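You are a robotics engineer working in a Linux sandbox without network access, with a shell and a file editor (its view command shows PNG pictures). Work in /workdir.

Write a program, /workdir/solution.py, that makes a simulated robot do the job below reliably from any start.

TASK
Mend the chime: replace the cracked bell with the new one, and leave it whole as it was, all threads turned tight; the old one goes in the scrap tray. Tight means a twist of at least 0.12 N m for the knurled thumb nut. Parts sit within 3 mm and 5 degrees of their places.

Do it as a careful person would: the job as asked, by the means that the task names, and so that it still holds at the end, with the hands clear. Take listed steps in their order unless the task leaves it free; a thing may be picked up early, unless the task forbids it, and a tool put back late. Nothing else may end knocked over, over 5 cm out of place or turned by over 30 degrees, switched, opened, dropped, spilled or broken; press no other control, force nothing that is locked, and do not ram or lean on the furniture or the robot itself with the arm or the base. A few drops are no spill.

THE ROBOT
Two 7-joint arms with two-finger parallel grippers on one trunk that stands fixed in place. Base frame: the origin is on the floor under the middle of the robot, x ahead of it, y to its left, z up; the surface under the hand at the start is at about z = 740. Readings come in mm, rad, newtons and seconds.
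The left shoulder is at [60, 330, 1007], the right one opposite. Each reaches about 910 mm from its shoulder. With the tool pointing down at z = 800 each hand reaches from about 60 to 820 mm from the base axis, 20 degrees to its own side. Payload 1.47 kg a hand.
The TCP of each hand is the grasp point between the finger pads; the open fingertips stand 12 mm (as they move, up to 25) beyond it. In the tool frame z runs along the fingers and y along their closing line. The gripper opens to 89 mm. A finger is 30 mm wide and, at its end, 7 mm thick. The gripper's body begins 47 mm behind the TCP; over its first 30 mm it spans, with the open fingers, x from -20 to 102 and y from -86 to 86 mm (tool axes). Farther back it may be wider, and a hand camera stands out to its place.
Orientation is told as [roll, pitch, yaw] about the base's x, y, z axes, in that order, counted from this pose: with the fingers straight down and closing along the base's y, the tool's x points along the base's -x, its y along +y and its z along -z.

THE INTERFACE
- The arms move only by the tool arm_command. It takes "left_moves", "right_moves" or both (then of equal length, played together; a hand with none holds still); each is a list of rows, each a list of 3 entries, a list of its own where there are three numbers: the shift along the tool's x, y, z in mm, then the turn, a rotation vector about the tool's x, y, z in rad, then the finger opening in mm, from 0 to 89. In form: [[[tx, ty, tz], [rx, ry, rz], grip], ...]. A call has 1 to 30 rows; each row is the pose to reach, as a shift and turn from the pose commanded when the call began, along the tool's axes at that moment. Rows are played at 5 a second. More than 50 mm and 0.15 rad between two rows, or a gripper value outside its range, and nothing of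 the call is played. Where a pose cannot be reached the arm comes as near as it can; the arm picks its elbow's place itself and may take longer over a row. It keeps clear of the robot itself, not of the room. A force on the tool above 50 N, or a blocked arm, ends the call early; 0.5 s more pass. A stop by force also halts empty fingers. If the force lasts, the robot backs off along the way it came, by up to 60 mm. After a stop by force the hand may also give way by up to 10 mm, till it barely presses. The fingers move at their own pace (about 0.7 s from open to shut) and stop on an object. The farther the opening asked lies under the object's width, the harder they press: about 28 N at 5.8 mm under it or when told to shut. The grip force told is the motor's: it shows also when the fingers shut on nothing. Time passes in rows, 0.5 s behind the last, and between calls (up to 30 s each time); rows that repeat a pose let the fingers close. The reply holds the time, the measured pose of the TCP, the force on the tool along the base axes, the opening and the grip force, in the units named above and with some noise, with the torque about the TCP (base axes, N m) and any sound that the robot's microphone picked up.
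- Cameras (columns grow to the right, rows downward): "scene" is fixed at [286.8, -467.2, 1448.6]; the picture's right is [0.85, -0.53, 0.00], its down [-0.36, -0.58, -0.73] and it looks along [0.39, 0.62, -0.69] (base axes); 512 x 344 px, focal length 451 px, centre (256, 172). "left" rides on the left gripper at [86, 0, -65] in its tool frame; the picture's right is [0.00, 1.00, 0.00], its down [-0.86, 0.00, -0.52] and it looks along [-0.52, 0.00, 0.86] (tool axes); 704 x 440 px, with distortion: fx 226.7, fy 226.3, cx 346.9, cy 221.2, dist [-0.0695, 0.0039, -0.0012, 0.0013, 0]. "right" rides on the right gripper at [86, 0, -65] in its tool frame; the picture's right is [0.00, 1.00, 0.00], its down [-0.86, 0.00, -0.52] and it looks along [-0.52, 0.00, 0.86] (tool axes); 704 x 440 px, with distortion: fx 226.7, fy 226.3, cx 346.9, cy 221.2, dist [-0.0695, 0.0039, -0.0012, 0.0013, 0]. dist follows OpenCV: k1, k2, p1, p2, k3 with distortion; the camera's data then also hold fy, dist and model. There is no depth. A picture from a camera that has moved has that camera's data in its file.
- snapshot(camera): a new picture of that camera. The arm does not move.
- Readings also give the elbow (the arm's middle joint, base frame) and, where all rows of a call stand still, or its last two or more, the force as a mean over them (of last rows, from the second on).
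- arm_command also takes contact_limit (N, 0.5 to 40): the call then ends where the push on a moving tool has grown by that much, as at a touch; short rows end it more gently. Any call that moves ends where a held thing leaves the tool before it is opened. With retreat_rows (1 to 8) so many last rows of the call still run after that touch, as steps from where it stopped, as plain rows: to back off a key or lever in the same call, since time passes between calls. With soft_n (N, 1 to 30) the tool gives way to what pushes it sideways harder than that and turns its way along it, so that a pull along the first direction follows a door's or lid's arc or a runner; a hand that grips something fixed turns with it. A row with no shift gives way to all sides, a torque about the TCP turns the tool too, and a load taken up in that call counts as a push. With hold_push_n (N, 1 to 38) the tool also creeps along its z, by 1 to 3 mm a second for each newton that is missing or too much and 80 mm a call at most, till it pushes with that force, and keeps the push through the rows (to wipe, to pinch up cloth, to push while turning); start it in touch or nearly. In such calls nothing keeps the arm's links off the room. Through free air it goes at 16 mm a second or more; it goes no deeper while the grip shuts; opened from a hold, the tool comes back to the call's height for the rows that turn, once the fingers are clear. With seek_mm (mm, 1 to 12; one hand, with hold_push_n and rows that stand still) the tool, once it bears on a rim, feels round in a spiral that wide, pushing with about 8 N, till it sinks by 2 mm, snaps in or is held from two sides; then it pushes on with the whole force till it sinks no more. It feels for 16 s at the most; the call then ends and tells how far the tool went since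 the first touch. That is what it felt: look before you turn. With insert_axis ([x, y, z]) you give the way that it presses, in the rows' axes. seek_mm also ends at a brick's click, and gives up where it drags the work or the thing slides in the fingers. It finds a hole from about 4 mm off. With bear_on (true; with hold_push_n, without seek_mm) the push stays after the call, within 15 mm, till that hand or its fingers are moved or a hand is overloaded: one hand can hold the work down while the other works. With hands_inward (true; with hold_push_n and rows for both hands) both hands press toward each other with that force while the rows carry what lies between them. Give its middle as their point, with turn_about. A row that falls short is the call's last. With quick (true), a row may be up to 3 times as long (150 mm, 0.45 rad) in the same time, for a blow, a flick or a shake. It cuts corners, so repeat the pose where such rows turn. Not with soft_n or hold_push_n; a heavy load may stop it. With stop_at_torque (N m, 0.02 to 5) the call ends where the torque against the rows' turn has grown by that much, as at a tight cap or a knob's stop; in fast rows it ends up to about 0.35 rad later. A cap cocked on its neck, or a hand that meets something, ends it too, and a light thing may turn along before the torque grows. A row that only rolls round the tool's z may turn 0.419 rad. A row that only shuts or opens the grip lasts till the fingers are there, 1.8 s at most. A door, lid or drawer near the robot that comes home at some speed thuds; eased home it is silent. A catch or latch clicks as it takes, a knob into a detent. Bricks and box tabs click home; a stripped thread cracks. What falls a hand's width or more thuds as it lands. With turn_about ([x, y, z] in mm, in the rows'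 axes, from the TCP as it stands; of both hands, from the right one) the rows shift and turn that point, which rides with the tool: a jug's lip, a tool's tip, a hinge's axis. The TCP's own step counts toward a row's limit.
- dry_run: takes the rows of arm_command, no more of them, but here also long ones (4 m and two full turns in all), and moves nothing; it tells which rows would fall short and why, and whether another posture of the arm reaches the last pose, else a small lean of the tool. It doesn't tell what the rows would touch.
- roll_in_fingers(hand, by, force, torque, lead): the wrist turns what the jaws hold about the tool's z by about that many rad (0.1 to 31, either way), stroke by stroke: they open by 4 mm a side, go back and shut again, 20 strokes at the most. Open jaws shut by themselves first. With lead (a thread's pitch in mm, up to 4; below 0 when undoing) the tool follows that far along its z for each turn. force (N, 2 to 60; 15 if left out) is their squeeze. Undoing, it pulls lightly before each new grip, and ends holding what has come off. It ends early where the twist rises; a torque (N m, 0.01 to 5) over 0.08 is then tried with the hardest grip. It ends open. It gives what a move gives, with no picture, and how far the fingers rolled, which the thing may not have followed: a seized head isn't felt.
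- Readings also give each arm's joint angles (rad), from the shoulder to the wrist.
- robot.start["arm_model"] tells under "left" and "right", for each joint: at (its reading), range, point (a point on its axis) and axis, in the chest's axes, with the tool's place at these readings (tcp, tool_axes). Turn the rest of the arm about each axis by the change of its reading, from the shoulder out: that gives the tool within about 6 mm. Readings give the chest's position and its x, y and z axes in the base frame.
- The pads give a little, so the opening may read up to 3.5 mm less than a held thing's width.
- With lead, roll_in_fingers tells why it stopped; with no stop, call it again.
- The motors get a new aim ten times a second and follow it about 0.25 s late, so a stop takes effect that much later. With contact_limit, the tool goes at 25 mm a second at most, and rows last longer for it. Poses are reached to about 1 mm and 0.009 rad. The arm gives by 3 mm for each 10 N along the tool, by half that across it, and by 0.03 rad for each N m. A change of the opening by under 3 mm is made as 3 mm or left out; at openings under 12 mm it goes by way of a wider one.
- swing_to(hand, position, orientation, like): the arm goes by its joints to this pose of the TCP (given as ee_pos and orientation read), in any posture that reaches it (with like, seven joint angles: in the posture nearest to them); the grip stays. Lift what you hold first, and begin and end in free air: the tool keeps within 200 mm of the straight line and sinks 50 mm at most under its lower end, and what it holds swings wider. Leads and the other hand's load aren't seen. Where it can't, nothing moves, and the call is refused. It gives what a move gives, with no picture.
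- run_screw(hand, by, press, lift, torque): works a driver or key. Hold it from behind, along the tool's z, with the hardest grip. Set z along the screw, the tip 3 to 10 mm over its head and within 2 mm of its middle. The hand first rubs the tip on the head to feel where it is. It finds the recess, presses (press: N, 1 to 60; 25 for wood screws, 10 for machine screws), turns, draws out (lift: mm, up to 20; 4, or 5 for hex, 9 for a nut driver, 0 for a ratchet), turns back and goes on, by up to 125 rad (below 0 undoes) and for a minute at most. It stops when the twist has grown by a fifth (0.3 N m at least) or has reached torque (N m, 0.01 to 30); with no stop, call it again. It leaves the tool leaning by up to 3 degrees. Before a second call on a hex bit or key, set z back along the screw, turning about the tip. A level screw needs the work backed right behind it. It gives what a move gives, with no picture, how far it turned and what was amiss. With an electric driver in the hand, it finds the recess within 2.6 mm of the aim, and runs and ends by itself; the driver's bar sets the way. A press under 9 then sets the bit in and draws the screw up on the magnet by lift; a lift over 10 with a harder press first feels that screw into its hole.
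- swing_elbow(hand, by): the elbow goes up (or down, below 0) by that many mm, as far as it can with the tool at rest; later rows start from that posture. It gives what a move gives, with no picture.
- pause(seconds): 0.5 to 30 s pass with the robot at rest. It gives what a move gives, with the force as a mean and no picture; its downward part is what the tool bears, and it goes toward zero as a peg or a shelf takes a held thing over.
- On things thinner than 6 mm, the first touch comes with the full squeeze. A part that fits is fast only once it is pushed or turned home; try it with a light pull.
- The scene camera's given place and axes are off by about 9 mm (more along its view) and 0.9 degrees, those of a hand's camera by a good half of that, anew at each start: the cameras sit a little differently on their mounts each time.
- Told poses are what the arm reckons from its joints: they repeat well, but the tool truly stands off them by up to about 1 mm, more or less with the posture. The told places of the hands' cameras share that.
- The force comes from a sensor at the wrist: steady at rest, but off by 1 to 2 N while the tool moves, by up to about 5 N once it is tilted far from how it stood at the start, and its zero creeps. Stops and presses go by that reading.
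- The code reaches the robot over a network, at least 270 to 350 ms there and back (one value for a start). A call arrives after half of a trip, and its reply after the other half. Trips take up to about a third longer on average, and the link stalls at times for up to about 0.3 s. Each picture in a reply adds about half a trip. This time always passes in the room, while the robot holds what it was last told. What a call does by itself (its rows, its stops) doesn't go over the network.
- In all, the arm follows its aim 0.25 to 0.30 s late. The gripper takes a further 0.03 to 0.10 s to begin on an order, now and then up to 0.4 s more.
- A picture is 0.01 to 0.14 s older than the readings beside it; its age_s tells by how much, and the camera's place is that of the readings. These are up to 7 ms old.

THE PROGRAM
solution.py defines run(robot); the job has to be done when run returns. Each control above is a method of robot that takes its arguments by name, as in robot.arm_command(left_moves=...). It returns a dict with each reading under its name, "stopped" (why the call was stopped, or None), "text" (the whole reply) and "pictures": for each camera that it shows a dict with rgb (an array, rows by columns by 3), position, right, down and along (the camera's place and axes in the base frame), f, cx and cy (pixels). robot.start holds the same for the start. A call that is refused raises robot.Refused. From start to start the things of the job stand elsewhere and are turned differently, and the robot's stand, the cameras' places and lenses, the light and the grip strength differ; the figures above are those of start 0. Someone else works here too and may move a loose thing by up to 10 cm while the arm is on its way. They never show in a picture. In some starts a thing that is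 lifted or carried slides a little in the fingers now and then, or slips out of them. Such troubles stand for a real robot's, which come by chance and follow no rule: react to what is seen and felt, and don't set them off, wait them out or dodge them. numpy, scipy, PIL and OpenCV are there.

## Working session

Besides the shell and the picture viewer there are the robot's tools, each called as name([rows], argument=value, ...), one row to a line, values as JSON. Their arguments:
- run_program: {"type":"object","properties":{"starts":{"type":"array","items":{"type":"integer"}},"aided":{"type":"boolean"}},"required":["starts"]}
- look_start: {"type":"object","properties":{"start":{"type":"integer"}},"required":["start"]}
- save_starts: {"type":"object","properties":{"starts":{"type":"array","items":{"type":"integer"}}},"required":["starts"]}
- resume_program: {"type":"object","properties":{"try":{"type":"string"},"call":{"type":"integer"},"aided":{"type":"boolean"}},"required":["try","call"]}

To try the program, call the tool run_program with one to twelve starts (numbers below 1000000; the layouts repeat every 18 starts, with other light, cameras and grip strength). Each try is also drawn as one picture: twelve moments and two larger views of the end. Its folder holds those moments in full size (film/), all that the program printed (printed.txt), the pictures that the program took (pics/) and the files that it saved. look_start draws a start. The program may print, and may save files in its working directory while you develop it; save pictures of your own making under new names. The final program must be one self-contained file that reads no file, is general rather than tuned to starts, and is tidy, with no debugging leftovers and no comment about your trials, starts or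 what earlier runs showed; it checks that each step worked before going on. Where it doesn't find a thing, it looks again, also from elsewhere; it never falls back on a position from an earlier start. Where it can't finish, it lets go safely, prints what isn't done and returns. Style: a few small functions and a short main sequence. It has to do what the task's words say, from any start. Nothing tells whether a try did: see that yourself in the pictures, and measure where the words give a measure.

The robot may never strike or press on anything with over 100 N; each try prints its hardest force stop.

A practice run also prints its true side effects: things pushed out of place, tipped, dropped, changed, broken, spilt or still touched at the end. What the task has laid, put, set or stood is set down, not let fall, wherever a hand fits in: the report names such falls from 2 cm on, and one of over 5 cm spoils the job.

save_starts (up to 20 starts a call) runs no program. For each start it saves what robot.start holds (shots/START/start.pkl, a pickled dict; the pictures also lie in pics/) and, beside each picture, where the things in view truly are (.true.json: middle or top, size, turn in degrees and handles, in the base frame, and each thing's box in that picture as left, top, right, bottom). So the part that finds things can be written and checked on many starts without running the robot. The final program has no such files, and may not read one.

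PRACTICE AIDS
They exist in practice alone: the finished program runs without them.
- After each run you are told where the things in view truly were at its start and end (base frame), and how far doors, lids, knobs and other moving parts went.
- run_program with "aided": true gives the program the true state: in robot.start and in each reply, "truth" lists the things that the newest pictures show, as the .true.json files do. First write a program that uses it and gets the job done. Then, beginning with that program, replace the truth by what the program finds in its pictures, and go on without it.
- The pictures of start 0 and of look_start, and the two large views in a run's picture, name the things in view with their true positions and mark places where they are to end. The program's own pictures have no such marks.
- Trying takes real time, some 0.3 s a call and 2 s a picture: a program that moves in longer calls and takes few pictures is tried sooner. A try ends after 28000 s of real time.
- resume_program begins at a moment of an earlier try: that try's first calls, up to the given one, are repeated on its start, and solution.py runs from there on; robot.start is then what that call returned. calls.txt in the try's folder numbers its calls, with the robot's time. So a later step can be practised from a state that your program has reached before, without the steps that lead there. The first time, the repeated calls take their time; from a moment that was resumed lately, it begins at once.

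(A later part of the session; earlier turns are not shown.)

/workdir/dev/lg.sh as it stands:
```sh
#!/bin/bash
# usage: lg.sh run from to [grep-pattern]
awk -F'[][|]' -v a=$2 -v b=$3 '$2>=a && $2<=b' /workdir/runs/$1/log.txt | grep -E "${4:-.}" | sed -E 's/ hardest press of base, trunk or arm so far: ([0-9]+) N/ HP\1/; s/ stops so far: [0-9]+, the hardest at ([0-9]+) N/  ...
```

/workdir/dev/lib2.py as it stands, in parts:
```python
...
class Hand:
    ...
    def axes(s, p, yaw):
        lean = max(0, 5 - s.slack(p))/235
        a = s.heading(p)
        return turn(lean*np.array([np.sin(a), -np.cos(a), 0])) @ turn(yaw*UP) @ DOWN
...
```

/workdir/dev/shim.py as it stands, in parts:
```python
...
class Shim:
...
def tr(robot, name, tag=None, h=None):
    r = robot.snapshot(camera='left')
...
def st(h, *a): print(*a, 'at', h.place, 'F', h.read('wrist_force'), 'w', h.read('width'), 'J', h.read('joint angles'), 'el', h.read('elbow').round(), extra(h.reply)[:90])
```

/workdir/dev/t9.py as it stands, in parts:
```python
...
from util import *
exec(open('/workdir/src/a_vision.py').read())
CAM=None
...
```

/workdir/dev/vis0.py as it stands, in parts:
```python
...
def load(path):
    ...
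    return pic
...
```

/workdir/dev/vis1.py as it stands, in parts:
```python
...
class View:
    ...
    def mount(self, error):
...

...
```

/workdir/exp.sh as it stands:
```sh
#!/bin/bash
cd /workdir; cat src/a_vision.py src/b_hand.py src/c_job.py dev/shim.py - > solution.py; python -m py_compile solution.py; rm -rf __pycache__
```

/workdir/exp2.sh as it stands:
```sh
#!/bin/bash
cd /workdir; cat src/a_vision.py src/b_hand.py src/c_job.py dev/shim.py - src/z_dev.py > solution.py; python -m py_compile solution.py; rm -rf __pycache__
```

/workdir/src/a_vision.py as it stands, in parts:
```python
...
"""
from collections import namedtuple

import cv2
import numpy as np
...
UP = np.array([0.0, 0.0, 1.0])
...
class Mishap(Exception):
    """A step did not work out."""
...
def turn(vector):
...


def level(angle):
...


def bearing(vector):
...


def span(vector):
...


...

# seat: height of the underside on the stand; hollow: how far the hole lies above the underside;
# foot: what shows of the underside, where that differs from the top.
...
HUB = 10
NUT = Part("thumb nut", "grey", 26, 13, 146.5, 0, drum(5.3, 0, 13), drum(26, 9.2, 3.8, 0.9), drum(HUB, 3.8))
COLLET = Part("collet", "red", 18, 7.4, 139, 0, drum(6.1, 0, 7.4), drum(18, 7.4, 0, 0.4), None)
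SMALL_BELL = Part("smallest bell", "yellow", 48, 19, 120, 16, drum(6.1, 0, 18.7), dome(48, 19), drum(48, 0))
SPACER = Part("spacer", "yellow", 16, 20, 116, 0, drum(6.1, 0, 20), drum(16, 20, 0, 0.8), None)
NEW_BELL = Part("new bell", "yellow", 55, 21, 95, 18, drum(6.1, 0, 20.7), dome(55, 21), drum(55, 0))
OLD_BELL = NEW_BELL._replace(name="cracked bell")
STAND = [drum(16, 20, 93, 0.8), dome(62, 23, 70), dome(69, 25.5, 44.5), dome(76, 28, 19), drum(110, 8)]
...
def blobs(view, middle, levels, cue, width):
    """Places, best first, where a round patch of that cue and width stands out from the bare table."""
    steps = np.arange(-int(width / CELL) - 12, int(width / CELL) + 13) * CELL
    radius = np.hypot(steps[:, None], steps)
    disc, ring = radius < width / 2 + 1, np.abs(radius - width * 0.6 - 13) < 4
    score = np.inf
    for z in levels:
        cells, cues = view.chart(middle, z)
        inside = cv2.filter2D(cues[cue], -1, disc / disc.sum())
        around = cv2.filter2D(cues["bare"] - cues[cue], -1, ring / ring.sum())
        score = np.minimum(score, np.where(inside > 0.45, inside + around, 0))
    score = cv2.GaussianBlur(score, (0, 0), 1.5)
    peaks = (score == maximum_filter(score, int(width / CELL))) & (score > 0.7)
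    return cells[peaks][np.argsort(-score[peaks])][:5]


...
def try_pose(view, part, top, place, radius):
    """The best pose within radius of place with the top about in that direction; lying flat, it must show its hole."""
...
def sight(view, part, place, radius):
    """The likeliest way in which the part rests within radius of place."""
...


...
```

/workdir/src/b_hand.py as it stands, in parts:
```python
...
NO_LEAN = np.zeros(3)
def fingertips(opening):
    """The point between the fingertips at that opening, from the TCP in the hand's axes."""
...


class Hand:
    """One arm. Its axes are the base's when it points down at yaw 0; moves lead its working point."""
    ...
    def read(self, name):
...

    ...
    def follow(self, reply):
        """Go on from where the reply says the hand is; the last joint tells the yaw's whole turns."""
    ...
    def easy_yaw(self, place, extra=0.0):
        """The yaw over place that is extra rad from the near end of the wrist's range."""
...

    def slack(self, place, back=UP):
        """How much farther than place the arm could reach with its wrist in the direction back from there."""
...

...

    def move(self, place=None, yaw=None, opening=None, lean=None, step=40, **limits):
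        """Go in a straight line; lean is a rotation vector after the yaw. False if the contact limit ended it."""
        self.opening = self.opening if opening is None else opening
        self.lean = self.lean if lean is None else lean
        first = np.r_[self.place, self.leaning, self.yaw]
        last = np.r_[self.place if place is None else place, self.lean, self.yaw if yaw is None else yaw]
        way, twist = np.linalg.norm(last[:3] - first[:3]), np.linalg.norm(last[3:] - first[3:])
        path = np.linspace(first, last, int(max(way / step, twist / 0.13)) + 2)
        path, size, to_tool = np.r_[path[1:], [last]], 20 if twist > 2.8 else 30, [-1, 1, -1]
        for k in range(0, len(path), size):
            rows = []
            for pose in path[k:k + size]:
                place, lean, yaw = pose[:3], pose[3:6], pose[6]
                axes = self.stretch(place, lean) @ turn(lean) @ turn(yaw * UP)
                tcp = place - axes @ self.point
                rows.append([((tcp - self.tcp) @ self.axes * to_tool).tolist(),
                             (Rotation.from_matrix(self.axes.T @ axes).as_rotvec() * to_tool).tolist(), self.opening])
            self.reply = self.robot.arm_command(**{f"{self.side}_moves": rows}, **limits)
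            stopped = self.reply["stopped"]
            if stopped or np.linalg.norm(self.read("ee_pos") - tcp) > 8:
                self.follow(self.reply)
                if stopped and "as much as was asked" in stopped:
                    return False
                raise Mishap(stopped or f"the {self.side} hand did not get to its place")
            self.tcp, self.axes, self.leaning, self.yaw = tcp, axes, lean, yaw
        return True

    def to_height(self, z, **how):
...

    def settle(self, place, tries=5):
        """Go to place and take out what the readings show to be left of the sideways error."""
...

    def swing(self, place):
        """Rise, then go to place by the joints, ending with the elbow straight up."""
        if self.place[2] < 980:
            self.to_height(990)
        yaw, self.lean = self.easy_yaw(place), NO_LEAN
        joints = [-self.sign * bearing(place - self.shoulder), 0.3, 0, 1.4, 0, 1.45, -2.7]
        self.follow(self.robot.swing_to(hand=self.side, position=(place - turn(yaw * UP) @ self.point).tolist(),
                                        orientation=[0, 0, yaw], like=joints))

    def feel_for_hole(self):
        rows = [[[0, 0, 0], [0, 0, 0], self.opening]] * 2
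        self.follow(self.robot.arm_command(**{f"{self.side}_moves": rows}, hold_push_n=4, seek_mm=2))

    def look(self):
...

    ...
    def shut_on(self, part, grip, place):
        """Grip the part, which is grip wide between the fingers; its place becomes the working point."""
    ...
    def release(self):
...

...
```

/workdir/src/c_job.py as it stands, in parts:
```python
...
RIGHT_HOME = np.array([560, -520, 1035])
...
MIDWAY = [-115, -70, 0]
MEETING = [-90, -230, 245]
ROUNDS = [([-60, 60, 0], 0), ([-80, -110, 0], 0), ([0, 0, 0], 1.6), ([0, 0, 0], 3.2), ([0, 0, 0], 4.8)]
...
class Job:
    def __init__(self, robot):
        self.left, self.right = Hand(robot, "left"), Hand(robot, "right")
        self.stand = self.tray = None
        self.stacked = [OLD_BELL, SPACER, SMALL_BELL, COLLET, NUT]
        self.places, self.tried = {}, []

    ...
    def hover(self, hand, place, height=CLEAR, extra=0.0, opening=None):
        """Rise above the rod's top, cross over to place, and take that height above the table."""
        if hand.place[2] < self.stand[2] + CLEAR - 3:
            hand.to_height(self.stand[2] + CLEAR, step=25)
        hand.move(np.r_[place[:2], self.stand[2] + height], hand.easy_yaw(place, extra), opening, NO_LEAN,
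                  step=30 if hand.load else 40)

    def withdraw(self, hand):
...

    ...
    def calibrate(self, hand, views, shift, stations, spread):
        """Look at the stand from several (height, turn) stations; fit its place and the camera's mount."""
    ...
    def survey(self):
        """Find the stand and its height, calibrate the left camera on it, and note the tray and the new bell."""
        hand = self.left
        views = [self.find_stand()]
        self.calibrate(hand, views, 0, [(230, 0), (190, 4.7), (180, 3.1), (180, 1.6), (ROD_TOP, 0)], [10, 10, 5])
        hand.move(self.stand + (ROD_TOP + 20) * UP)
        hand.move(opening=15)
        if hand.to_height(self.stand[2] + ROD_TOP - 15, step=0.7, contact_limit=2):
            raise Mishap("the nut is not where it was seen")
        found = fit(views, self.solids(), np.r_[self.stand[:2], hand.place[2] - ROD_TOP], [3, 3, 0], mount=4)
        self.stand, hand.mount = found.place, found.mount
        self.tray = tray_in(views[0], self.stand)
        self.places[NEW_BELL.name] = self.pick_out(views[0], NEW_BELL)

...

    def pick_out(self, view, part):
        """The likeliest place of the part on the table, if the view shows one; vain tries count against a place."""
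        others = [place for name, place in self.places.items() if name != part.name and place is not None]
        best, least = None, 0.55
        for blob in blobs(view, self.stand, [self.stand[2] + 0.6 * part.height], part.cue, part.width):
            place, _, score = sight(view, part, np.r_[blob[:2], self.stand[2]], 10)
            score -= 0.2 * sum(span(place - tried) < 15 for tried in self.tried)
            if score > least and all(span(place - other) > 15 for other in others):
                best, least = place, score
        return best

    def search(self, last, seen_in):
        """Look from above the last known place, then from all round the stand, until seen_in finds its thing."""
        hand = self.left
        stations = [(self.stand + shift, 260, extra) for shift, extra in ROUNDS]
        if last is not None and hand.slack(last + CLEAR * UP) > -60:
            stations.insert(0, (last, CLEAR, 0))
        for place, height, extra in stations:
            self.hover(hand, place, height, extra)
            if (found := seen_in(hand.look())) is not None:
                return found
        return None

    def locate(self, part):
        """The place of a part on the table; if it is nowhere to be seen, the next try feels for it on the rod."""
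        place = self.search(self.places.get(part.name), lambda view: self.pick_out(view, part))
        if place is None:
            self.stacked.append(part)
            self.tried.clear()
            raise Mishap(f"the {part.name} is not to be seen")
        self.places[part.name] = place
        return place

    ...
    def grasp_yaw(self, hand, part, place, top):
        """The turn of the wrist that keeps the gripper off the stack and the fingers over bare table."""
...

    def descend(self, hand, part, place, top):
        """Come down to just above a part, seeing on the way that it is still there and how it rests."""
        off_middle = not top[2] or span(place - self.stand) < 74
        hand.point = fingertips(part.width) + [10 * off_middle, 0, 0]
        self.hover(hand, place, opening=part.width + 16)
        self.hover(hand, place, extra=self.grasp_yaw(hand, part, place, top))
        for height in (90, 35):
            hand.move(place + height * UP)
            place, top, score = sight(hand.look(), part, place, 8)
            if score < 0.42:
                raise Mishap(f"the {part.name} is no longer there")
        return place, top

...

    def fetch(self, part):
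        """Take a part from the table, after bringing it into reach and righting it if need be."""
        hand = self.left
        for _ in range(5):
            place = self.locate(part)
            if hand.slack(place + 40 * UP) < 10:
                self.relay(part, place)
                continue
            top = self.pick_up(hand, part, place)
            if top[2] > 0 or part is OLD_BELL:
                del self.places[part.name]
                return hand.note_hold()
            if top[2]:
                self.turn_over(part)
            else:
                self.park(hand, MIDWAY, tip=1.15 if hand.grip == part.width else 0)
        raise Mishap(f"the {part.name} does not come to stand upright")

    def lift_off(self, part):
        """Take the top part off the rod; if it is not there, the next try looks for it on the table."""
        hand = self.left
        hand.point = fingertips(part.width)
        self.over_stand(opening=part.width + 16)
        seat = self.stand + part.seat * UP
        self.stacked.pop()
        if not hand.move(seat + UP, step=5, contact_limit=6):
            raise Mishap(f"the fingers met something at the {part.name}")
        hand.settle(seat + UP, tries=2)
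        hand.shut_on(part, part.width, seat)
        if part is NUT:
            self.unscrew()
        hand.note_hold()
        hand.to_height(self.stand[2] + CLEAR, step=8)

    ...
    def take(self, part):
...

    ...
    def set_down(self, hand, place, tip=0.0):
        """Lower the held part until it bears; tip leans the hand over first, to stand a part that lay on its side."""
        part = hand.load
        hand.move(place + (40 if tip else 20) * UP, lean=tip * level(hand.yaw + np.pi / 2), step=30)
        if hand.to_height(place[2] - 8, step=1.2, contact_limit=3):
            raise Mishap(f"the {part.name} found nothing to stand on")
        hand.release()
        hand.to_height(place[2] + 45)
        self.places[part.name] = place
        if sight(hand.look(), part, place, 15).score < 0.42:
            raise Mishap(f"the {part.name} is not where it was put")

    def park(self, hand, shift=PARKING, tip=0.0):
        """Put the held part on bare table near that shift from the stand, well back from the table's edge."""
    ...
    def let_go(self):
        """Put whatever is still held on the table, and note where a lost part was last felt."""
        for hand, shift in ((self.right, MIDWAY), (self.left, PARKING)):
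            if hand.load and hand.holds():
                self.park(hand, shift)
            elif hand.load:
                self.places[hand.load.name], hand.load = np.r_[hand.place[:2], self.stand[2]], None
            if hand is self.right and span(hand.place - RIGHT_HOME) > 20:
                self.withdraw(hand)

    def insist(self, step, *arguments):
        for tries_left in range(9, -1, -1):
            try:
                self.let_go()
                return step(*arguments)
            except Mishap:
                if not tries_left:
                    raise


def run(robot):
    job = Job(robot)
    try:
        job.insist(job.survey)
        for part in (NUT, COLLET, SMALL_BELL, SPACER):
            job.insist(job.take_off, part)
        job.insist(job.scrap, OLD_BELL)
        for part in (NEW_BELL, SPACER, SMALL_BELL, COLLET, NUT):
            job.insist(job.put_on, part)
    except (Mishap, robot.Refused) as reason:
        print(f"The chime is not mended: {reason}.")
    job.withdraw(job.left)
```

```bash
cd /workdir && python - <<'E'
p='/workdir/src/a_vision.py'; s=open(p).read()
a=s.index('# seat: height of'); b=s.index('HUB = ')
s=s[:a]+'''@dataclass(frozen=True, eq=False)
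class Part:
    name: str
    cue: str           # its colour
    width: float
    height: float
    seat: float        # the height of its underside on the stand
    hollow: float      # how far its hole lies above its underside
    hole: np.ndarray
    body: np.ndarray
    foot: np.ndarray   # what shows of its underside, where that differs from its top


'''+s[b:]
s=s.replace('NEW_BELL._replace(name="cracked bell")','replace(NEW_BELL, name="cracked bell")')
s=s.replace('from collections import namedtuple\n','from collections import namedtuple\nfrom dataclasses import dataclass, replace\n')
s=s.replace("[np.argsort(-score[peaks])][:5]","[np.argsort(-score[peaks])][:12]")
open(p,'w').write(s)

p='/workdir/src/b_hand.py'; s=open(p).read()
s=s.replace("lean=None, step=40, **limits","lean=None, step=32, **limits")
s=s.replace("int(max(way / step, twist / 0.13)) + 2","int(way / step + twist / 0.13) + 2")
a=s.index('    def swing('); b=s.index('    def feel_for_hole')
s=s[:a]+'''    def swing(self, place, yaw=None, lean=NO_LEAN, joints=None):
        """Rise, then go to place by the joints, ending with the elbow straight up."""
        if self.place[2] < 965:
            self.to_height(975, step=25)
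        axes, self.lean = turn(lean) @ turn((self.easy_yaw(place) if yaw is None else yaw) * UP), lean
        joints = joints or [-self.sign * bearing(place - self.shoulder), 0.3, 0, 1.4, 0, 1.45, -2.7]
        self.follow(self.robot.swing_to(hand=self.side, position=(place - axes @ self.point).tolist(),
                                        orientation=Rotation.from_matrix(axes).as_euler("xyz").tolist(), like=joints))

'''+s[b:]
open(p,'w').write(s)

p='/workdir/src/c_job.py'; s=open(p).read()
s=s.replace('''hand.easy_yaw(place, extra), opening, NO_LEAN,
                  step=30 if hand.load else 40)''','''hand.easy_yaw(place, extra), opening, NO_LEAN)''')
s=s.replace("MEETING = [-90, -230, 245]","MEETING = [-65, -230, 250]")
s=s.replace("self.places[NEW_BELL.name]","self.places[NEW_BELL]").replace("self.places[part.name]","self.places[part]").replace("self.places.get(part.name)","self.places.get(part)").replace("self.places[hand.load.name]","self.places[hand.load]")
a=s.index('    def pick_out('); b=s.index('    def search(')
s=s[:a]+'''    def is_free(self, place, part):
        """Whether the part could lie there: within reach, and not where something else is known to be."""
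        return max(hand.slack(place) for hand in (self.left, self.right)) > -105 and span(place - self.stand) > 45 and all(
            other is part or at is None or span(place - at) > (other.width + part.width) / 2 - 8
            for other, at in self.places.items())

    def pick_out(self, view, part):
        """The likeliest place of the part on the table, if the view shows one; vain tries count against a place."""
        best, least = None, 0.55
        for blob in blobs(view, self.stand, [self.stand[2] + 0.6 * part.height], part.cue, part.width):
            if self.is_free(blob, part):
                place, _, score = sight(view, part, np.r_[blob[:2], self.stand[2]], 10)
                score -= 0.2 * sum(span(place - tried) < 15 for tried in self.tried)
                if score > least:
                    best, least = place, score
        return best

'''+s[b:]
a=s.index('    def descend('); b=s.index('    def fetch(')
s=s[:a]+'''    def lower_to(self, hand, part, place, height):
        """Lower the open fingers beside the part until their lowest corner is at that height above place."""
        dip = np.abs(hand.axes[2, :2]) @ [15, part.width / 2 + 15]
        if not hand.move(place + (height + dip * (dip > 1)) * UP, step=5, contact_limit=6):
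            raise Mishap(f"the hand met something at the {part.name}")

    def descend(self, hand, part, place, top):
        """Come down to just above a part, seeing on the way that it is still there and how it rests."""
        off_middle = not top[2] or span(place - self.stand) < 74
        hand.point = fingertips(part.width) + [10 * off_middle, 0, 0]
        self.hover(hand, place, opening=part.width + 16)
        self.hover(hand, place, extra=self.grasp_yaw(hand, part, place, top))
        for height in (90, 35):
            self.lower_to(hand, part, place, height)
            place, top, score = sight(hand.look(), part, place, 8)
            if score < 0.42:
                raise Mishap(f"the {part.name} is no longer there")
        return place, top

    def pick_up(self, hand, part, place):
        """Take a part from the table, and tell the direction of its top."""
        self.tried.append(place)
        place, top = self.descend(hand, part, place, UP)
        if not top[2]:
            place, top = self.descend(hand, part, place, top)
        self.lower_to(hand, part, place, 10 if top[2] < 0 else 1)
        place, _, score = try_pose(hand.look(), part, top, place, 8)
        if score < 0.35:
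            raise Mishap(f"the {part.name} is no longer there")
        hand.settle(np.r_[place[:2], hand.place[2]], tries=2)
        by_ends = abs(hand.axes[:, 1] @ top) > 0.7
        hand.shut_on(part, HUB if part is NUT and top[2] < 0 else part.height if by_ends else part.width, place)
        self.tried.clear()
        return top

    def relay(self, part, place):
        """Let the nearer hand put a part where the left one reaches it straight from above."""
        hand = max(self.left, self.right, key=lambda hand: hand.slack(place))
        if hand is self.right:
            self.withdraw(self.left)
            if not hand.mount.any():
                self.calibrate(hand, [], [-90, -40, 0], [(260, 0), (180, 0), (180, 1)], [0, 0, 0])
        self.pick_up(hand, part, place)
        self.let_go()

    def turn_over(self, part):
        """Pass a part that lay upside down to the right hand, which takes it by its top and stands it."""
        left, right, meeting = self.left, self.right, self.stand + MEETING
        underside, quarter = meeting + [0, part.height, 0], np.array([np.pi / 2, 0, 0])
        self.hover(left, self.stand + [-50, -70, 0], MEETING[2])
        left.swing(meeting, np.pi, -quarter, joints=[0.5, 0.65, 0, 1.6, 1.9, 1.2, -0.8])
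        right.point = fingertips(part.width) - (1 if part.hollow else 6.5) * UP
        right.swing(underside - [0, 80, 0], -np.pi / 2, quarter, joints=[-0.4, 0.6, 0, 1.7, 1.3, 1.8, -2.4])
        try:
            left.move(meeting)
            right.move(underside - [0, 40, 0], opening=part.width + 16)
            if not right.move(underside, step=5, contact_limit=6):
                raise Mishap("the hands met")
            right.shut_on(part, part.width, underside)
            left.release()
        finally:
            left.move(meeting + [0, 50, 0])
        self.withdraw(left)
        self.let_go()

'''+s[b:]
s=s.replace('''        if not hand.move(seat + UP, step=5, contact_limit=6):
            raise Mishap(f"the fingers met something at the {part.name}")
''','''        self.lower_to(hand, part, seat, 1)
''')
s=s.replace(", lean=tip * level(hand.yaw + np.pi / 2), step=30)",", lean=tip * level(hand.yaw + np.pi / 2))")
s=s.replace('''        self.left, self.right = Hand(robot, "left"), Hand(robot, "right")
''','''        self.left, self.right = Hand(robot, "left"), Hand(robot, "right")
        self.setbacks = Mishap, robot.Refused
''')
s=s.replace("            except Mishap:\n","            except self.setbacks:\n").replace("except (Mishap, robot.Refused) as reason","except job.setbacks as reason")
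open(p,'w').write(s)
E
./exp2.sh <<'E'
def run(robot):
    robot = Shim(robot); job = Job(robot); h = job.left; T = 739.46; job.stand = S = np.array([719.11, 89.57, T]); job.stacked = []
    h.mount = np.array([-1.85, 0.93, -2.45, 0.01 / 57, 0.57 / 57, 0.03 / 57]); job.tray = np.array([780, 310, T + 4])
    job.places = {k: np.array([*v, T]) for k, v in {NEW_BELL: (566, -20), SPACER: (602, 257), SMALL_BELL: (607, 164), NUT: (651, 220), COLLET: (649, 281), OLD_BELL: (783, 312)}.items()}
    job.insist(job.put_on, NEW_BELL)
    def topple(part):
        job.take(part); job.park(h, MIDWAY, tip=1.3); print(tr(robot, part.name[-5:]))
    job.insist(topple, SPACER); job.insist(job.put_on, SPACER); job.insist(job.put_on, SMALL_BELL)
    job.insist(topple, COLLET); job.insist(job.put_on, COLLET)
    job.insist(topple, NUT)
    p, top = job.descend(h, NUT, job.locate(NUT), UP); print(p, top); h.point = fingertips(26) + [10, 0, 0]
    job.hover(h, p, opening=42); h.move(yaw=bearing(top) % np.pi + np.pi * (bearing(top) % np.pi < 1.5)); h.move(p + 35 * UP); h.move(p + UP, step=5); h.shut_on(NUT, 26, p); job.park(h, MIDWAY, tip=1.15)
    print(tr(robot, 'nut'))
    job.insist(job.put_on, NUT); job.withdraw(h)
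E
```

```text
(no output)
```

resume_program(try="016_start52", call=232, aided=true)

```text
start 52: the program crashed; ended at 1122 s after 310 calls; force stops 0; side effects: wn bell4 is still touched; picture: runs/024_start52/film.png
truly, at the start (base frame, mm): largest bell middle [720.0, 90.0, 773.0], turned -90.0 degrees; second largest bell middle [720.0, 90.0, 797.0], turned -90.0 degrees; middle bell middle [720.0, 90.0, 821.0], turned -90.0 degrees; new bell middle [621.0, -126.0, 751.0], turned 3.0 degrees; smallest bell middle [720.0, 90.0, 869.0], turned -90.0 degrees; red fibre collet middle [720.0, 90.0, 883.0], turned -90.0 degrees; knurled thumb nut middle [720.0, 90.0, 893.0], turned -90.0 degrees; cracked bell middle [720.0, 90.0, 845.0], turned -90.0 degrees; scrap top [780.0, 310.0, 744.0], turned -90.0 degrees
truly, at the end (base frame, mm): largest bell middle [720.0, 90.0, 773.0], turned -90.0 degrees; second largest bell middle [720.0, 90.0, 797.0], turned -90.0 degrees; middle bell middle [720.0, 90.0, 821.0], turned -90.0 degrees; boxwood spacer middle [720.0, 90.0, 843.0], turned -90.0 degrees; new bell middle [670.0, 22.0, 1001.0], turned -62.0 degrees; boxwood spacer middle [602.0, 257.0, 750.0], turned -78.0 degrees; smallest bell middle [607.0, 164.0, 749.0], turned -89.0 degrees; red fibre collet middle [649.0, 281.0, 744.0], turned -85.0 degrees; knurled thumb nut middle [651.0, 220.0, 746.0], turned -44.0 degrees; cracked bell middle [783.0, 312.0, 755.0], turned -71.0 degrees; scrap top [780.0, 310.0, 744.0], turned -90.0 degrees; bell stand middle [720.0, 90.0, 820.0], turned -90.0 degrees; warning wheel middle [593.0, -368.0, 777.0], turned -90.0 degrees; great wheel middle [655.0, -403.0, 777.0], turned -90.0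 degrees; front plate with pillars middle [720.0, -560.0, 782.0], turned -90.0 degrees; pin wheel middle [655.0, -333.0, 777.0], turned -90.0 degrees
[214|969] mishap: stopped in row 6 (left hand): the held thing left the tool; the commanded pose is now the measured one
Traceback (most recent call last):
  File "solution.py", line 869, in run
    _run(_Proxy(robot))
    ~~~~^^^^^^^^^^^^^^^
  File "solution.py", line 816, in run
    job.insist(job.put_on, NEW_BELL)
    ~~~~~~~~~~^^^^^^^^^^^^^^^^^^^^^^
  File "solution.py", line 775, in insist
    return step(*arguments)
  File "solution.py", line 755, in put_on
    self.take(part)
    ~~~~~~~~~^^^^^^
  File "solution.py", line 675, in take
    self.lift_off(part) if part in self.stacked[-1:] else self.fetch(part)
                                                          ~~~~~~~~~~^^^^^^
  File "solution.py", line 647, in fetch
    self.turn_over(part)
    ~~~~~~~~~~~~~~^^^^^^
  File "solution.py", line 619, in turn_over
    left.swing(meeting, np.pi, -quarter, joints=[0.5, 0.65, 0, 1.6, 1.9, 1.2, -0.8])
    ~~~~~~~~~~^^^^^^^^^^^^^^^^^^^^^^^^^^^^^^^^^^^^^^^^^^^^^^^^^^^^^^^^^^^^^^^^^^^^^^
  File "solution.py", line 363, in swing
    self.follow(self.robot.swing_to(hand=self.side, position=(place - axes @ self.point).tolist(),
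                ~~~~~~~~~~~~~~~~~~~^^^^^^^^^^^^^^^^^^^^^^^^^^^^^^^^^^^^^^^^^^^^^^^^^^^^^^^^^^^^^^^
  File "solution.py", line 838, in call
    r = getattr(s.r, name)(**kw); _S['call'] += 1
Refused: it found no way there; nothing moved
```

```bash
cd /workdir && dev/lg.sh 024_start52 1 32 'mv|MISH' | tail -22; cat > dev/t13.py <<'E'
import sys,glob,pickle,numpy as np
for f in sorted(glob.glob('/workdir/runs/024_start52/s0*.pkl'))[5:10]:
    r=pickle.load(open(f,'rb'))['reading']; print(f[-22:],r['left_joint angles'],r['right_joint angles'],r['right_ee_pos'])
E
python dev/t13.py
```

```text
[4|602] mv l fetch>locate>search>hover [565.7 -19.9 936.8] [-0. 0. -0.16] F [0. -0.2 0.1] w 88.7 gf 0.0 el 243
[7|605] mv l fetch>pick_up>descend>hover [564.1 -20.1 934.6] [-0. 0. -0.16] F [0. 0. 0.3] w 70.9 gf 0.1 el 244
[10|608] mv l fetch>pick_up>descend>hover [564.1 -20.1 934.6] [-0. 0. -0.16] F [0.1 -0.2 0.2] w 70.9 gf 0.1 el 244
[11|613] mv l fetch>pick_up>descend>lower_to [564.6 -20.1 851.2] [-0. 0. -0.16] F [0.1 -0.2 0.1] w 70.9 gf 0.0 el 238
[14|618] mv l fetch>pick_up>descend>lower_to [564. -20.5 796.1] [-0. 0. -0.16] F [0.1 -0.1 0.1] w 70.9 gf 0.1 el 231
[17|623] mv l fetch>pick_up>lower_to [564. -20.1 771.1] [-0. 0. -0.16] F [0.1 -0.2 0.3] w 70.9 gf 0.1 el 228
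[20|626] mv l fetch>pick_up>settle [563.9 -20.1 771.2] [-0. 0. -0.16] F [0.2 -0.2 0.2] w 70.9 gf 0.1 el 228
[21|627] mv l fetch>pick_up>settle [565.4 -20.1 772.2] [-0. 0. -0.16] F [-0.1 -0.2 0.1] w 70.9 gf 0.0 el 228
[22|628] mv l fetch>pick_up>settle [565.3 -20.1 771. ] [-0. 0. -0.16] F [0.1 -0.3 0.1] w 70.9 gf 0.1 el 228
[23|630] mv l fetch>pick_up>shut_on [565.3 -20.1 771.1] [-0. 0. -0.16] F [-0.1 -0.2 0.2] w 54.0 gf 24.6 el 228
[24|633] mv l fetch>turn_over>hover [565.1 -20.3 943.8] [-0. 0. -0.16] F [0.2 -0.2 -0.6] w 54.0 gf 25.1 el 244
[25|636] mv l fetch>turn_over>hover [667.5 19.9 1020.8] [-0.03 -0.05 -0.02] F [-0.2 -0.2 -0.8] w 54.0 gf 24.8 el 219
[26|639] mv l let_go>park>hover [649.9 218.4 943.6] [-0. 0. 0.26] F [0.2 -0.2 -0.6] w 54.0 gf 24.7 el 314
[29|643] mv l let_go>park>hover [638.4 352.7 943.1] [0. 0. 0.49] F [0. -0.4 -0.9] w 53.6 gf 23.9 el 346
[30|645] mv l let_go>park>set_down [637.6 351.9 789.8] [0. 0. 0.49] F [0. -0.2 -0.7] w 53.6 gf 23.9 el 348
[31|650] mv l let_go>park>set_down [638.4 352.2 771.1] [0. 0. 0.49] F [0.3 -0.3 0.2] w 53.6 gf 23.5 el 348 row19: touch
[32|651] mv l let_go>park>set_down>release [638.4 352.2 771.1] [0. 0. 0.49] F [0.1 -0.2 0.4] w 65.2 gf 0.0 el 348
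art52/s006_descend.pkl [0.384, 0.7, 0.279, 1.578, -0.227, 0.895, -2.557] [-0.457, 0.194, 0.106, 1.539, -0.019, 1.407, -2.677] [559.7, -520.0, 1059.3]
art52/s007_pick_up.pkl [0.387, 0.744, 0.272, 1.587, -0.243, 0.846, -2.548] [-0.457, 0.194, 0.106, 1.539, -0.019, 1.407, -2.677] [559.7, -520.1, 1059.3]
_start52/s008_park.pkl [0.03, 0.471, 0.201, 1.487, -0.096, 1.194, -2.637] [-0.457, 0.194, 0.105, 1.539, -0.019, 1.407, -2.679] [559.7, -520.1, 1059.3]
rt52/s009_set_down.pkl [-0.115, 0.539, 0.089, 1.759, -0.061, 0.846, -2.653] [-0.457, 0.194, 0.105, 1.539, -0.019, 1.408, -2.677] [559.7, -520.0, 1059.3]
tart52/s010_search.pkl [-0.133, 0.382, 0.112, 1.609, -0.045, 1.154, -2.665] [-0.457, 0.194, 0.105, 1.539, -0.019, 1.407, -2.677] [559.7, -520.1, 1059.3]
```

```bash
cd /workdir && ./exp.sh <<'E'
def run(robot):
    robot = Shim(robot); h = Hand(robot, 'left'); r = Hand(robot, 'right'); T = 739.5; q = np.array([np.pi / 2, 0, 0])
    h.point = fingertips(55) - 10 * UP
    for S in (np.array([720, 90, T]), np.array([620, 40, T]), np.array([670, -10, T])):
        m = S + [-65, -230, 250]
        for yaw, j7 in ((np.pi, -0.8), (np.pi / 2 + 0.4, -1.95)):
            h.swing(S + [-50, -70, 250])
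            try: h.swing(m, yaw, -q, joints=[0.5, 0.65, 0, 1.6, 1.9, 1.2, j7]); st(h, 'swing', yaw)
            except robot.Refused as e: print('refused', S, yaw, e)
            h.swing(S + [-90, -70, 230])
            h.move(m, yaw, lean=-q); st(h, 'linear', yaw); h.move(m + [0, 50, 0]); st(h, '  back')
        try: r.swing(m - [0, 80, 0], -np.pi / 2, q, joints=[-0.4, 0.6, 0, 1.7, 1.3, 1.8, -2.4]); st(r, 'R swing')
        except robot.Refused as e: print('R refused', e)
        r.swing(RIGHT_HOME)
        try: r.move(m - [0, 80, 0], -np.pi / 2, lean=q); st(r, 'R linear')
        except Mishap as e: print('R', e)
        r.swing(RIGHT_HOME)
E
```

```text
(no output)
```

resume_program(try="016_start52", call=232)

```text
start 52: the program crashed; ended at 602 s after 5 calls; force stops 0; side effects: none; picture: runs/025_start52/film.png
truly, at the start (base frame, mm): largest bell middle [720.0, 90.0, 773.0], turned -90.0 degrees; second largest bell middle [720.0, 90.0, 797.0], turned -90.0 degrees; middle bell middle [720.0, 90.0, 821.0], turned -90.0 degrees; new bell middle [621.0, -126.0, 751.0], turned 3.0 degrees; smallest bell middle [720.0, 90.0, 869.0], turned -90.0 degrees; red fibre collet middle [720.0, 90.0, 883.0], turned -90.0 degrees; knurled thumb nut middle [720.0, 90.0, 893.0], turned -90.0 degrees; cracked bell middle [720.0, 90.0, 845.0], turned -90.0 degrees; scrap top [780.0, 310.0, 744.0], turned -90.0 degrees
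truly, at the end (base frame, mm): largest bell middle [720.0, 90.0, 773.0], turned -90.0 degrees; second largest bell middle [720.0, 90.0, 797.0], turned -90.0 degrees; middle bell middle [720.0, 90.0, 821.0], turned -90.0 degrees; boxwood spacer middle [720.0, 90.0, 843.0], turned -90.0 degrees; new bell middle [566.0, -20.0, 751.0], turned -48.0 degrees; boxwood spacer middle [602.0, 257.0, 750.0], turned -78.0 degrees; smallest bell middle [607.0, 164.0, 749.0], turned -89.0 degrees; red fibre collet middle [649.0, 281.0, 744.0], turned -85.0 degrees; knurled thumb nut middle [651.0, 220.0, 746.0], turned -44.0 degrees; cracked bell middle [783.0, 312.0, 755.0], turned -71.0 degrees; scrap top [780.0, 310.0, 744.0], turned -90.0 degrees; bell stand middle [720.0, 90.0, 820.0], turned -90.0 degrees; warning wheel middle [593.0, -368.0, 777.0], turned -90.0 degrees; great wheel middle [655.0, -403.0, 777.0], turned -90.0 degrees; front plate with pillars middle [720.0, -560.0, 782.0], turned -90.0 degrees; pin wheel middle [655.0, -333.0, 777.0], turned -90.0 degrees
Traceback (most recent call last):
  File "solution.py", line 818, in run
    h.swing(S + [-50, -70, 250])
    ~~~~~~~^^^^^^^^^^^^^^^^^^^^^
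  File "solution.py", line 363, in swing
    self.follow(self.robot.swing_to(hand=self.side, position=(place - axes @ self.point).tolist(),
                ~~~~~~~~~~~~~~~~~~~^^^^^^^^^^^^^^^^^^^^^^^^^^^^^^^^^^^^^^^^^^^^^^^^^^^^^^^^^^^^^^^
Refused: it found no way there; nothing moved
```

```bash
cd /workdir && sed -i 's/h.swing(S + \[-50, -70, 250\])/h.swing(S + [-115, -20, 230])/; s/h.swing(S + \[-90, -70, 230\])/h.swing(S + [-115, -20, 230])/' solution.py
```

```text
(no output)
```

resume_program(try="016_start52", call=232)

```text
start 52: the program ran to its end; ended at 754 s after 49 calls; force stops 0; side effects: none; picture: runs/026_start52/film.png
truly, at the start (base frame, mm): largest bell middle [720.0, 90.0, 773.0], turned -90.0 degrees; second largest bell middle [720.0, 90.0, 797.0], turned -90.0 degrees; middle bell middle [720.0, 90.0, 821.0], turned -90.0 degrees; new bell middle [621.0, -126.0, 751.0], turned 3.0 degrees; smallest bell middle [720.0, 90.0, 869.0], turned -90.0 degrees; red fibre collet middle [720.0, 90.0, 883.0], turned -90.0 degrees; knurled thumb nut middle [720.0, 90.0, 893.0], turned -90.0 degrees; cracked bell middle [720.0, 90.0, 845.0], turned -90.0 degrees; scrap top [780.0, 310.0, 744.0], turned -90.0 degrees
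truly, at the end (base frame, mm): largest bell middle [720.0, 90.0, 773.0], turned -90.0 degrees; second largest bell middle [720.0, 90.0, 797.0], turned -90.0 degrees; middle bell middle [720.0, 90.0, 821.0], turned -90.0 degrees; boxwood spacer middle [720.0, 90.0, 843.0], turned -90.0 degrees; new bell middle [566.0, -20.0, 751.0], turned -48.0 degrees; boxwood spacer middle [602.0, 257.0, 750.0], turned -78.0 degrees; smallest bell middle [607.0, 164.0, 749.0], turned -89.0 degrees; red fibre collet middle [649.0, 281.0, 744.0], turned -85.0 degrees; knurled thumb nut middle [651.0, 220.0, 746.0], turned -44.0 degrees; cracked bell middle [783.0, 312.0, 755.0], turned -71.0 degrees; scrap top [780.0, 310.0, 744.0], turned -90.0 degrees; fly arbor middle [593.0, -298.0, 777.0], turned -90.0 degrees; pin wheel middle [655.0, -333.0, 777.0], turned -90.0 degrees; warning wheel middle [593.0, -368.0, 777.0], turned -90.0 degrees; strike train block middle [625.0, -355.0, 748.0], turned -90.0 degrees; great wheel middle [655.0, -403.0, 777.0], turned -90.0 degrees
"run"](Robot())
R swing at [ 655.36 -219.86  989.41] F [ 0.  -1.5 -1.1] w 65.5 J [-0.41  0.76  0.17  1.47  1.3   1.72 -2.23] el [ 284. -418. 1183.] 
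R linear at [ 655.  -220.   989.5] F [-0.3 -1.2 -0.6] w 88.7 J [-0.53  0.79  0.35  1.47  1.2   1.65 -2.2 ] el [ 278. -437. 1179.] 
swing 3.141592653589793 at [ 555.79 -189.5   989.57] F [ 0.3 -0.4  0.2] w 88.7 J [ 0.42  0.58  0.09  1.75  1.9   1.18 -0.83] el [ 244.  242. 1224.] 
linear 3.141592653589793 at [ 555.  -190.   989.5] F [ 0.2 -0.1  0. ] w 88.7 J [ 0.25  0.6   0.31  1.75  1.82  1.09 -0.85] el [ 256.  264. 1221.] 
  back at [ 555.  -140.   989.5] F [ 0.1 -0.1  0.1] w 88.7 J [ 0.17  0.53  0.29  1.85  1.78  1.18 -0.86] el [ 246.  284. 1235.] 
swing 1.9707963267948965 at [ 555.26 -189.2   989.14] F [-0.1 -0.2  0.1] w 88.7 J [ 0.46  0.57  0.04  1.76  1.91  1.2  -2.  ] el [ 240.  237. 1225.] 
linear 1.9707963267948965 at [ 555.  -190.   989.5] F [ 0.1 -0.1  0.4] w 88.7 J [ 0.21  0.6   0.35  1.75  1.8   1.07 -2.03] el [ 258.  268. 1220.] 
  back at [ 555.  -140.   989.5] F [0.2 0.1 0.4] w 88.7 J [ 0.13  0.54  0.33  1.85  1.77  1.16 -2.03] el [ 248.  287. 1233.] 
R swing at [ 554.76 -269.86  989.85] F [-0.3 -1.5 -0.8] w 88.7 J [-0.46  0.53  0.01  1.82  1.24  1.87 -2.4 ] el [ 234. -415. 1233.] 
R linear at [ 555.  -270.   989.5] F [-0.4 -1.5 -0.6] w 88.7 J [-0.62  0.55  0.21  1.82  1.18  1.8  -2.38] el [ 226. -435. 1231.] 
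swing 3.141592653589793 at [ 604.85 -240.    989.41] F [0.3 0.1 0. ] w 88.7 J [ 0.51  0.79  0.04  1.41  1.88  1.12 -0.7 ] el [ 272.  209. 1177.] 
linear 3.141592653589793 at [ 605.  -240.   989.5] F [0.4 0.1 0. ] w 88.7 J [ 0.25  0.84  0.44  1.4   1.67  0.94 -0.74] el [ 296.  247. 1168.] 
  back at [ 605.  -190.   989.5] F [ 0.1 -0.1  0.1] w 88.7 J [ 0.15  0.75  0.44  1.54  1.67  1.02 -0.77] el [ 289.  273. 1188.] 
swing 1.9707963267948965 at [ 604.87 -240.1   989.8 ] F [-0.1  0.1  0.2] w 88.7 J [ 0.59  0.79 -0.08  1.42  1.95  1.18 -1.86] el [ 265.  197. 1176.] 
linear 1.9707963267948965 at [ 605.  -240.   989.5] F [ 0.4 -0.1  0.2] w 88.7 J [ 0.16  0.87  0.58  1.4   1.58  0.87 -1.92] el [ 304.  260. 1162.] 
  back at [ 605.  -190.   989.5] F [0.3 0.1 0.4] w 88.7 J [ 0.05  0.79  0.58  1.53  1.59  0.95 -1.95] el [ 297.  289. 1182.] 
R swing at [ 604.6  -320.06  989.72] F [-0.3 -1.4 -0.7] w 88.7 J [-0.5   0.74  0.02  1.49  1.24  1.95 -2.29] el [ 267. -443. 1189.] 
R linear at [ 605.  -320.   989.5] F [-0.3 -1.2 -0.7] w 88.7 J [-0.67  0.75  0.26  1.5   1.13  1.84 -2.25] el [ 254. -468. 1186.]
```

```bash
cd /workdir && python - <<'E'
p='/workdir/src/b_hand.py'; s=open(p).read()
a=s.index('    def swing('); b=s.index('    def feel_for_hole')
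s=s[:a]+'''    def swing(self, place):
        """Rise, then go to place by the joints, ending with the elbow straight up."""
        if self.place[2] < 960:
            self.to_height(970, step=25)
        yaw, self.lean = self.easy_yaw(place), NO_LEAN
        joints = [-self.sign * bearing(place - self.shoulder), 0.3, 0, 1.4, 0, 1.45, -2.7]
        self.follow(self.robot.swing_to(hand=self.side, position=(place - turn(yaw * UP) @ self.point).tolist(),
                                        orientation=[0, 0, yaw], like=joints))

'''+s[b:]
open(p,'w').write(s)
p='/workdir/src/c_job.py'; s=open(p).read()
s=s.replace("MEETING = [-65, -230, 250]","MEETING = [-85, -230, 240]")
a=s.index('        self.hover(left, self.stand + [-50, -70, 0]'); b=s.index('            if not right.move(underside, step=5')
s=s[:a]+'''        left.swing(self.stand + [-105, -20, MEETING[2]])
        left.move(meeting, np.pi, lean=-quarter)
        right.point = fingertips(part.width) - (1 if part.hollow else 6.5) * UP
        try:
            right.move(underside - [0, 60, 0], -np.pi / 2, part.width + 16, quarter)
'''+s[b:]
open(p,'w').write(s)
E
sed -n '/^def run(robot):/,/^# ---- development wrapper/p' runs/024_start52/solution.py | awk '/robot = Shim/{f=1; print "def run(robot):"} f' | sed '$d' > dev/e_recover.py; cat dev/e_recover.py | head -3; ./exp2.sh < dev/e_recover.py
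```

```text
def run(robot):
    robot = Shim(robot); job = Job(robot); h = job.left; T = 739.46; job.stand = S = np.array([719.11, 89.57, T]); job.stacked = []
    h.mount = np.array([-1.85, 0.93, -2.45, 0.01 / 57, 0.57 / 57, 0.03 / 57]); job.tray = np.array([780, 310, T + 4])Sorry: IndentationError: expected an indented block after function definition on line 827 (solution.py, line 831)
```

resume_program(try="016_start52", call=232, aided=true)

```text
start 52: the program crashed; ended at 598 s after 0 calls; force stops 0; side effects: none; picture: runs/027_start52/film.png
truly, at the start (base frame, mm): largest bell middle [720.0, 90.0, 773.0], turned -90.0 degrees; second largest bell middle [720.0, 90.0, 797.0], turned -90.0 degrees; middle bell middle [720.0, 90.0, 821.0], turned -90.0 degrees; new bell middle [621.0, -126.0, 751.0], turned 3.0 degrees; smallest bell middle [720.0, 90.0, 869.0], turned -90.0 degrees; red fibre collet middle [720.0, 90.0, 883.0], turned -90.0 degrees; knurled thumb nut middle [720.0, 90.0, 893.0], turned -90.0 degrees; cracked bell middle [720.0, 90.0, 845.0], turned -90.0 degrees; scrap top [780.0, 310.0, 744.0], turned -90.0 degrees
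truly, at the end (base frame, mm): largest bell middle [720.0, 90.0, 773.0], turned -90.0 degrees; second largest bell middle [720.0, 90.0, 797.0], turned -90.0 degrees; middle bell middle [720.0, 90.0, 821.0], turned -90.0 degrees; boxwood spacer middle [720.0, 90.0, 843.0], turned -90.0 degrees; new bell middle [566.0, -20.0, 751.0], turned -48.0 degrees; boxwood spacer middle [602.0, 257.0, 750.0], turned -78.0 degrees; smallest bell middle [607.0, 164.0, 749.0], turned -89.0 degrees; red fibre collet middle [649.0, 281.0, 744.0], turned -85.0 degrees; knurled thumb nut middle [651.0, 220.0, 746.0], turned -44.0 degrees; cracked bell middle [783.0, 312.0, 755.0], turned -71.0 degrees; scrap top [780.0, 310.0, 744.0], turned -90.0 degrees; bell stand middle [720.0, 90.0, 820.0], turned -90.0 degrees; warning wheel middle [593.0, -368.0, 777.0], turned -90.0 degrees; great wheel middle [655.0, -403.0, 777.0], turned -90.0 degrees; front plate with pillars middle [720.0, -560.0, 782.0], turned -90.0 degrees; pin wheel middle [655.0, -333.0, 777.0], turned -90.0 degrees
Traceback (most recent call last):
  File "solution.py", line 831
    import pickle as _pk, traceback as _tb, sys as _sys
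    ^^^^^^
IndentationError: expected an indented block after function definition on line 827
```

```bash
cd /workdir && awk '/robot = Shim/{f=1; print "def run(robot):"} /development wrapper/{f=0} f' runs/024_start52/solution.py > dev/e_recover.py; ./exp2.sh < dev/e_recover.py; tail -4 dev/e_recover.py
```

```text
    print(tr(robot, 'nut'))
    job.insist(job.put_on, NUT); job.withdraw(h)
```

resume_program(try="016_start52", call=232, aided=true)

```text
start 52: the program crashed; ended at 1815 s after 663 calls; force stops 0; side effects: none; picture: runs/028_start52/film.png
truly, at the start (base frame, mm): largest bell middle [720.0, 90.0, 773.0], turned -90.0 degrees; second largest bell middle [720.0, 90.0, 797.0], turned -90.0 degrees; middle bell middle [720.0, 90.0, 821.0], turned -90.0 degrees; new bell middle [621.0, -126.0, 751.0], turned 3.0 degrees; smallest bell middle [720.0, 90.0, 869.0], turned -90.0 degrees; red fibre collet middle [720.0, 90.0, 883.0], turned -90.0 degrees; knurled thumb nut middle [720.0, 90.0, 893.0], turned -90.0 degrees; cracked bell middle [720.0, 90.0, 845.0], turned -90.0 degrees; scrap top [780.0, 310.0, 744.0], turned -90.0 degrees
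truly, at the end (base frame, mm): largest bell middle [720.0, 90.0, 773.0], turned -90.0 degrees; second largest bell middle [720.0, 90.0, 797.0], turned -90.0 degrees; middle bell middle [720.0, 90.0, 821.0], turned -90.0 degrees; new bell middle [720.0, 90.0, 845.0], turned -35.0 degrees; smallest bell middle [720.0, 90.0, 869.0], turned -93.0 degrees; red fibre collet middle [720.0, 90.0, 883.0], turned -177.0 degrees; knurled thumb nut middle [593.0, 24.0, 746.0], turned -14.0 degrees; cracked bell middle [783.0, 312.0, 755.0], turned -71.0 degrees; scrap top [780.0, 310.0, 744.0], turned -90.0 degrees; scrap tray middle [780.0, 310.0, 752.0], turned -90.0 degrees; bell stand middle [720.0, 90.0, 820.0], turned -90.0 degrees; chime leaflet middle [990.0, 123.0, 873.0], turned -96.0 degrees; warning wheel middle [593.0, -368.0, 777.0], turned -90.0 degrees; great wheel middle [655.0, -403.0, 777.0], turned -90.0 degrees; front plate with pillars middle [720.0, -560.0, 782.0], turned -90.0 degrees; pin wheel middle [655.0, -333.0, 777.0], turned -90.0 degrees
[([720.0, 90.0, 843.0], 0, -90.0, [833.0, 853.0]), ([610.0, 1.0, 747.0], 90, 41.0, [737.0, 758.0])]
[268|1080] mishap: the collet is not where it was put
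[([601.0, 23.0, 748.0], 90, -115.0, [737.0, 760.0])]
[([600.0, 29.0, 753.0], 90, 60.0, [736.0, 770.0])]
[599.27  28.99 739.46] [-0.88  0.48  0.  ]
[([593.0, 24.0, 746.0], 180, -14.0, [740.0, 753.0])]
[517|1540] mishap: the thumb nut is no longer there
[534|1566] mishap: the thumb nut is no longer there
[556|1607] mishap: the thumb nut is no longer there
[572|1637] mishap: the thumb nut is no longer there
[584|1659] mishap: the thumb nut is no longer there
[601|1687] mishap: the thumb nut is no longer there
[620|1722] mishap: the hand met something at the thumb nut
[636|1753] mishap: the thumb nut is no longer there
[650|1784] mishap: the thumb nut is no longer there
[663|1814] mishap: the thumb nut is no longer there
Traceback (most recent call last):
  File "solution.py", line 869, in run
    _run(_Proxy(robot))
    ~~~~^^^^^^^^^^^^^^^
  File "solution.py", line 823, in run
    job.insist(job.put_on, NUT); job.withdraw(h)
    ~~~~~~~~~~^^^^^^^^^^^^^^^^^
  File "solution.py", line 773, in insist
    return step(*arguments)
  File "solution.py", line 753, in put_on
    self.take(part)
    ~~~~~~~~~^^^^^^
  File "solution.py", line 673, in take
    self.lift_off(part) if part in self.stacked[-1:] else self.fetch(part)
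                                                          ~~~~~~~~~~^^^^^^
  File "solution.py", line 638, in fetch
    self.relay(part, place)
    ~~~~~~~~~~^^^^^^^^^^^^^
  File "solution.py", line 611, in relay
    self.pick_up(hand, part, place)
    ~~~~~~~~~~~~^^^^^^^^^^^^^^^^^^^
  File "solution.py", line 591, in pick_up
    place, top = self.descend(hand, part, place, UP)
                 ~~~~~~~~~~~~^^^^^^^^^^^^^^^^^^^^^^^
  File "solution.py", line 585, in descend
    raise Mishap(f"the {part.name} is no longer there")
<run_path>.Mishap: the thumb nut is no longer there
```

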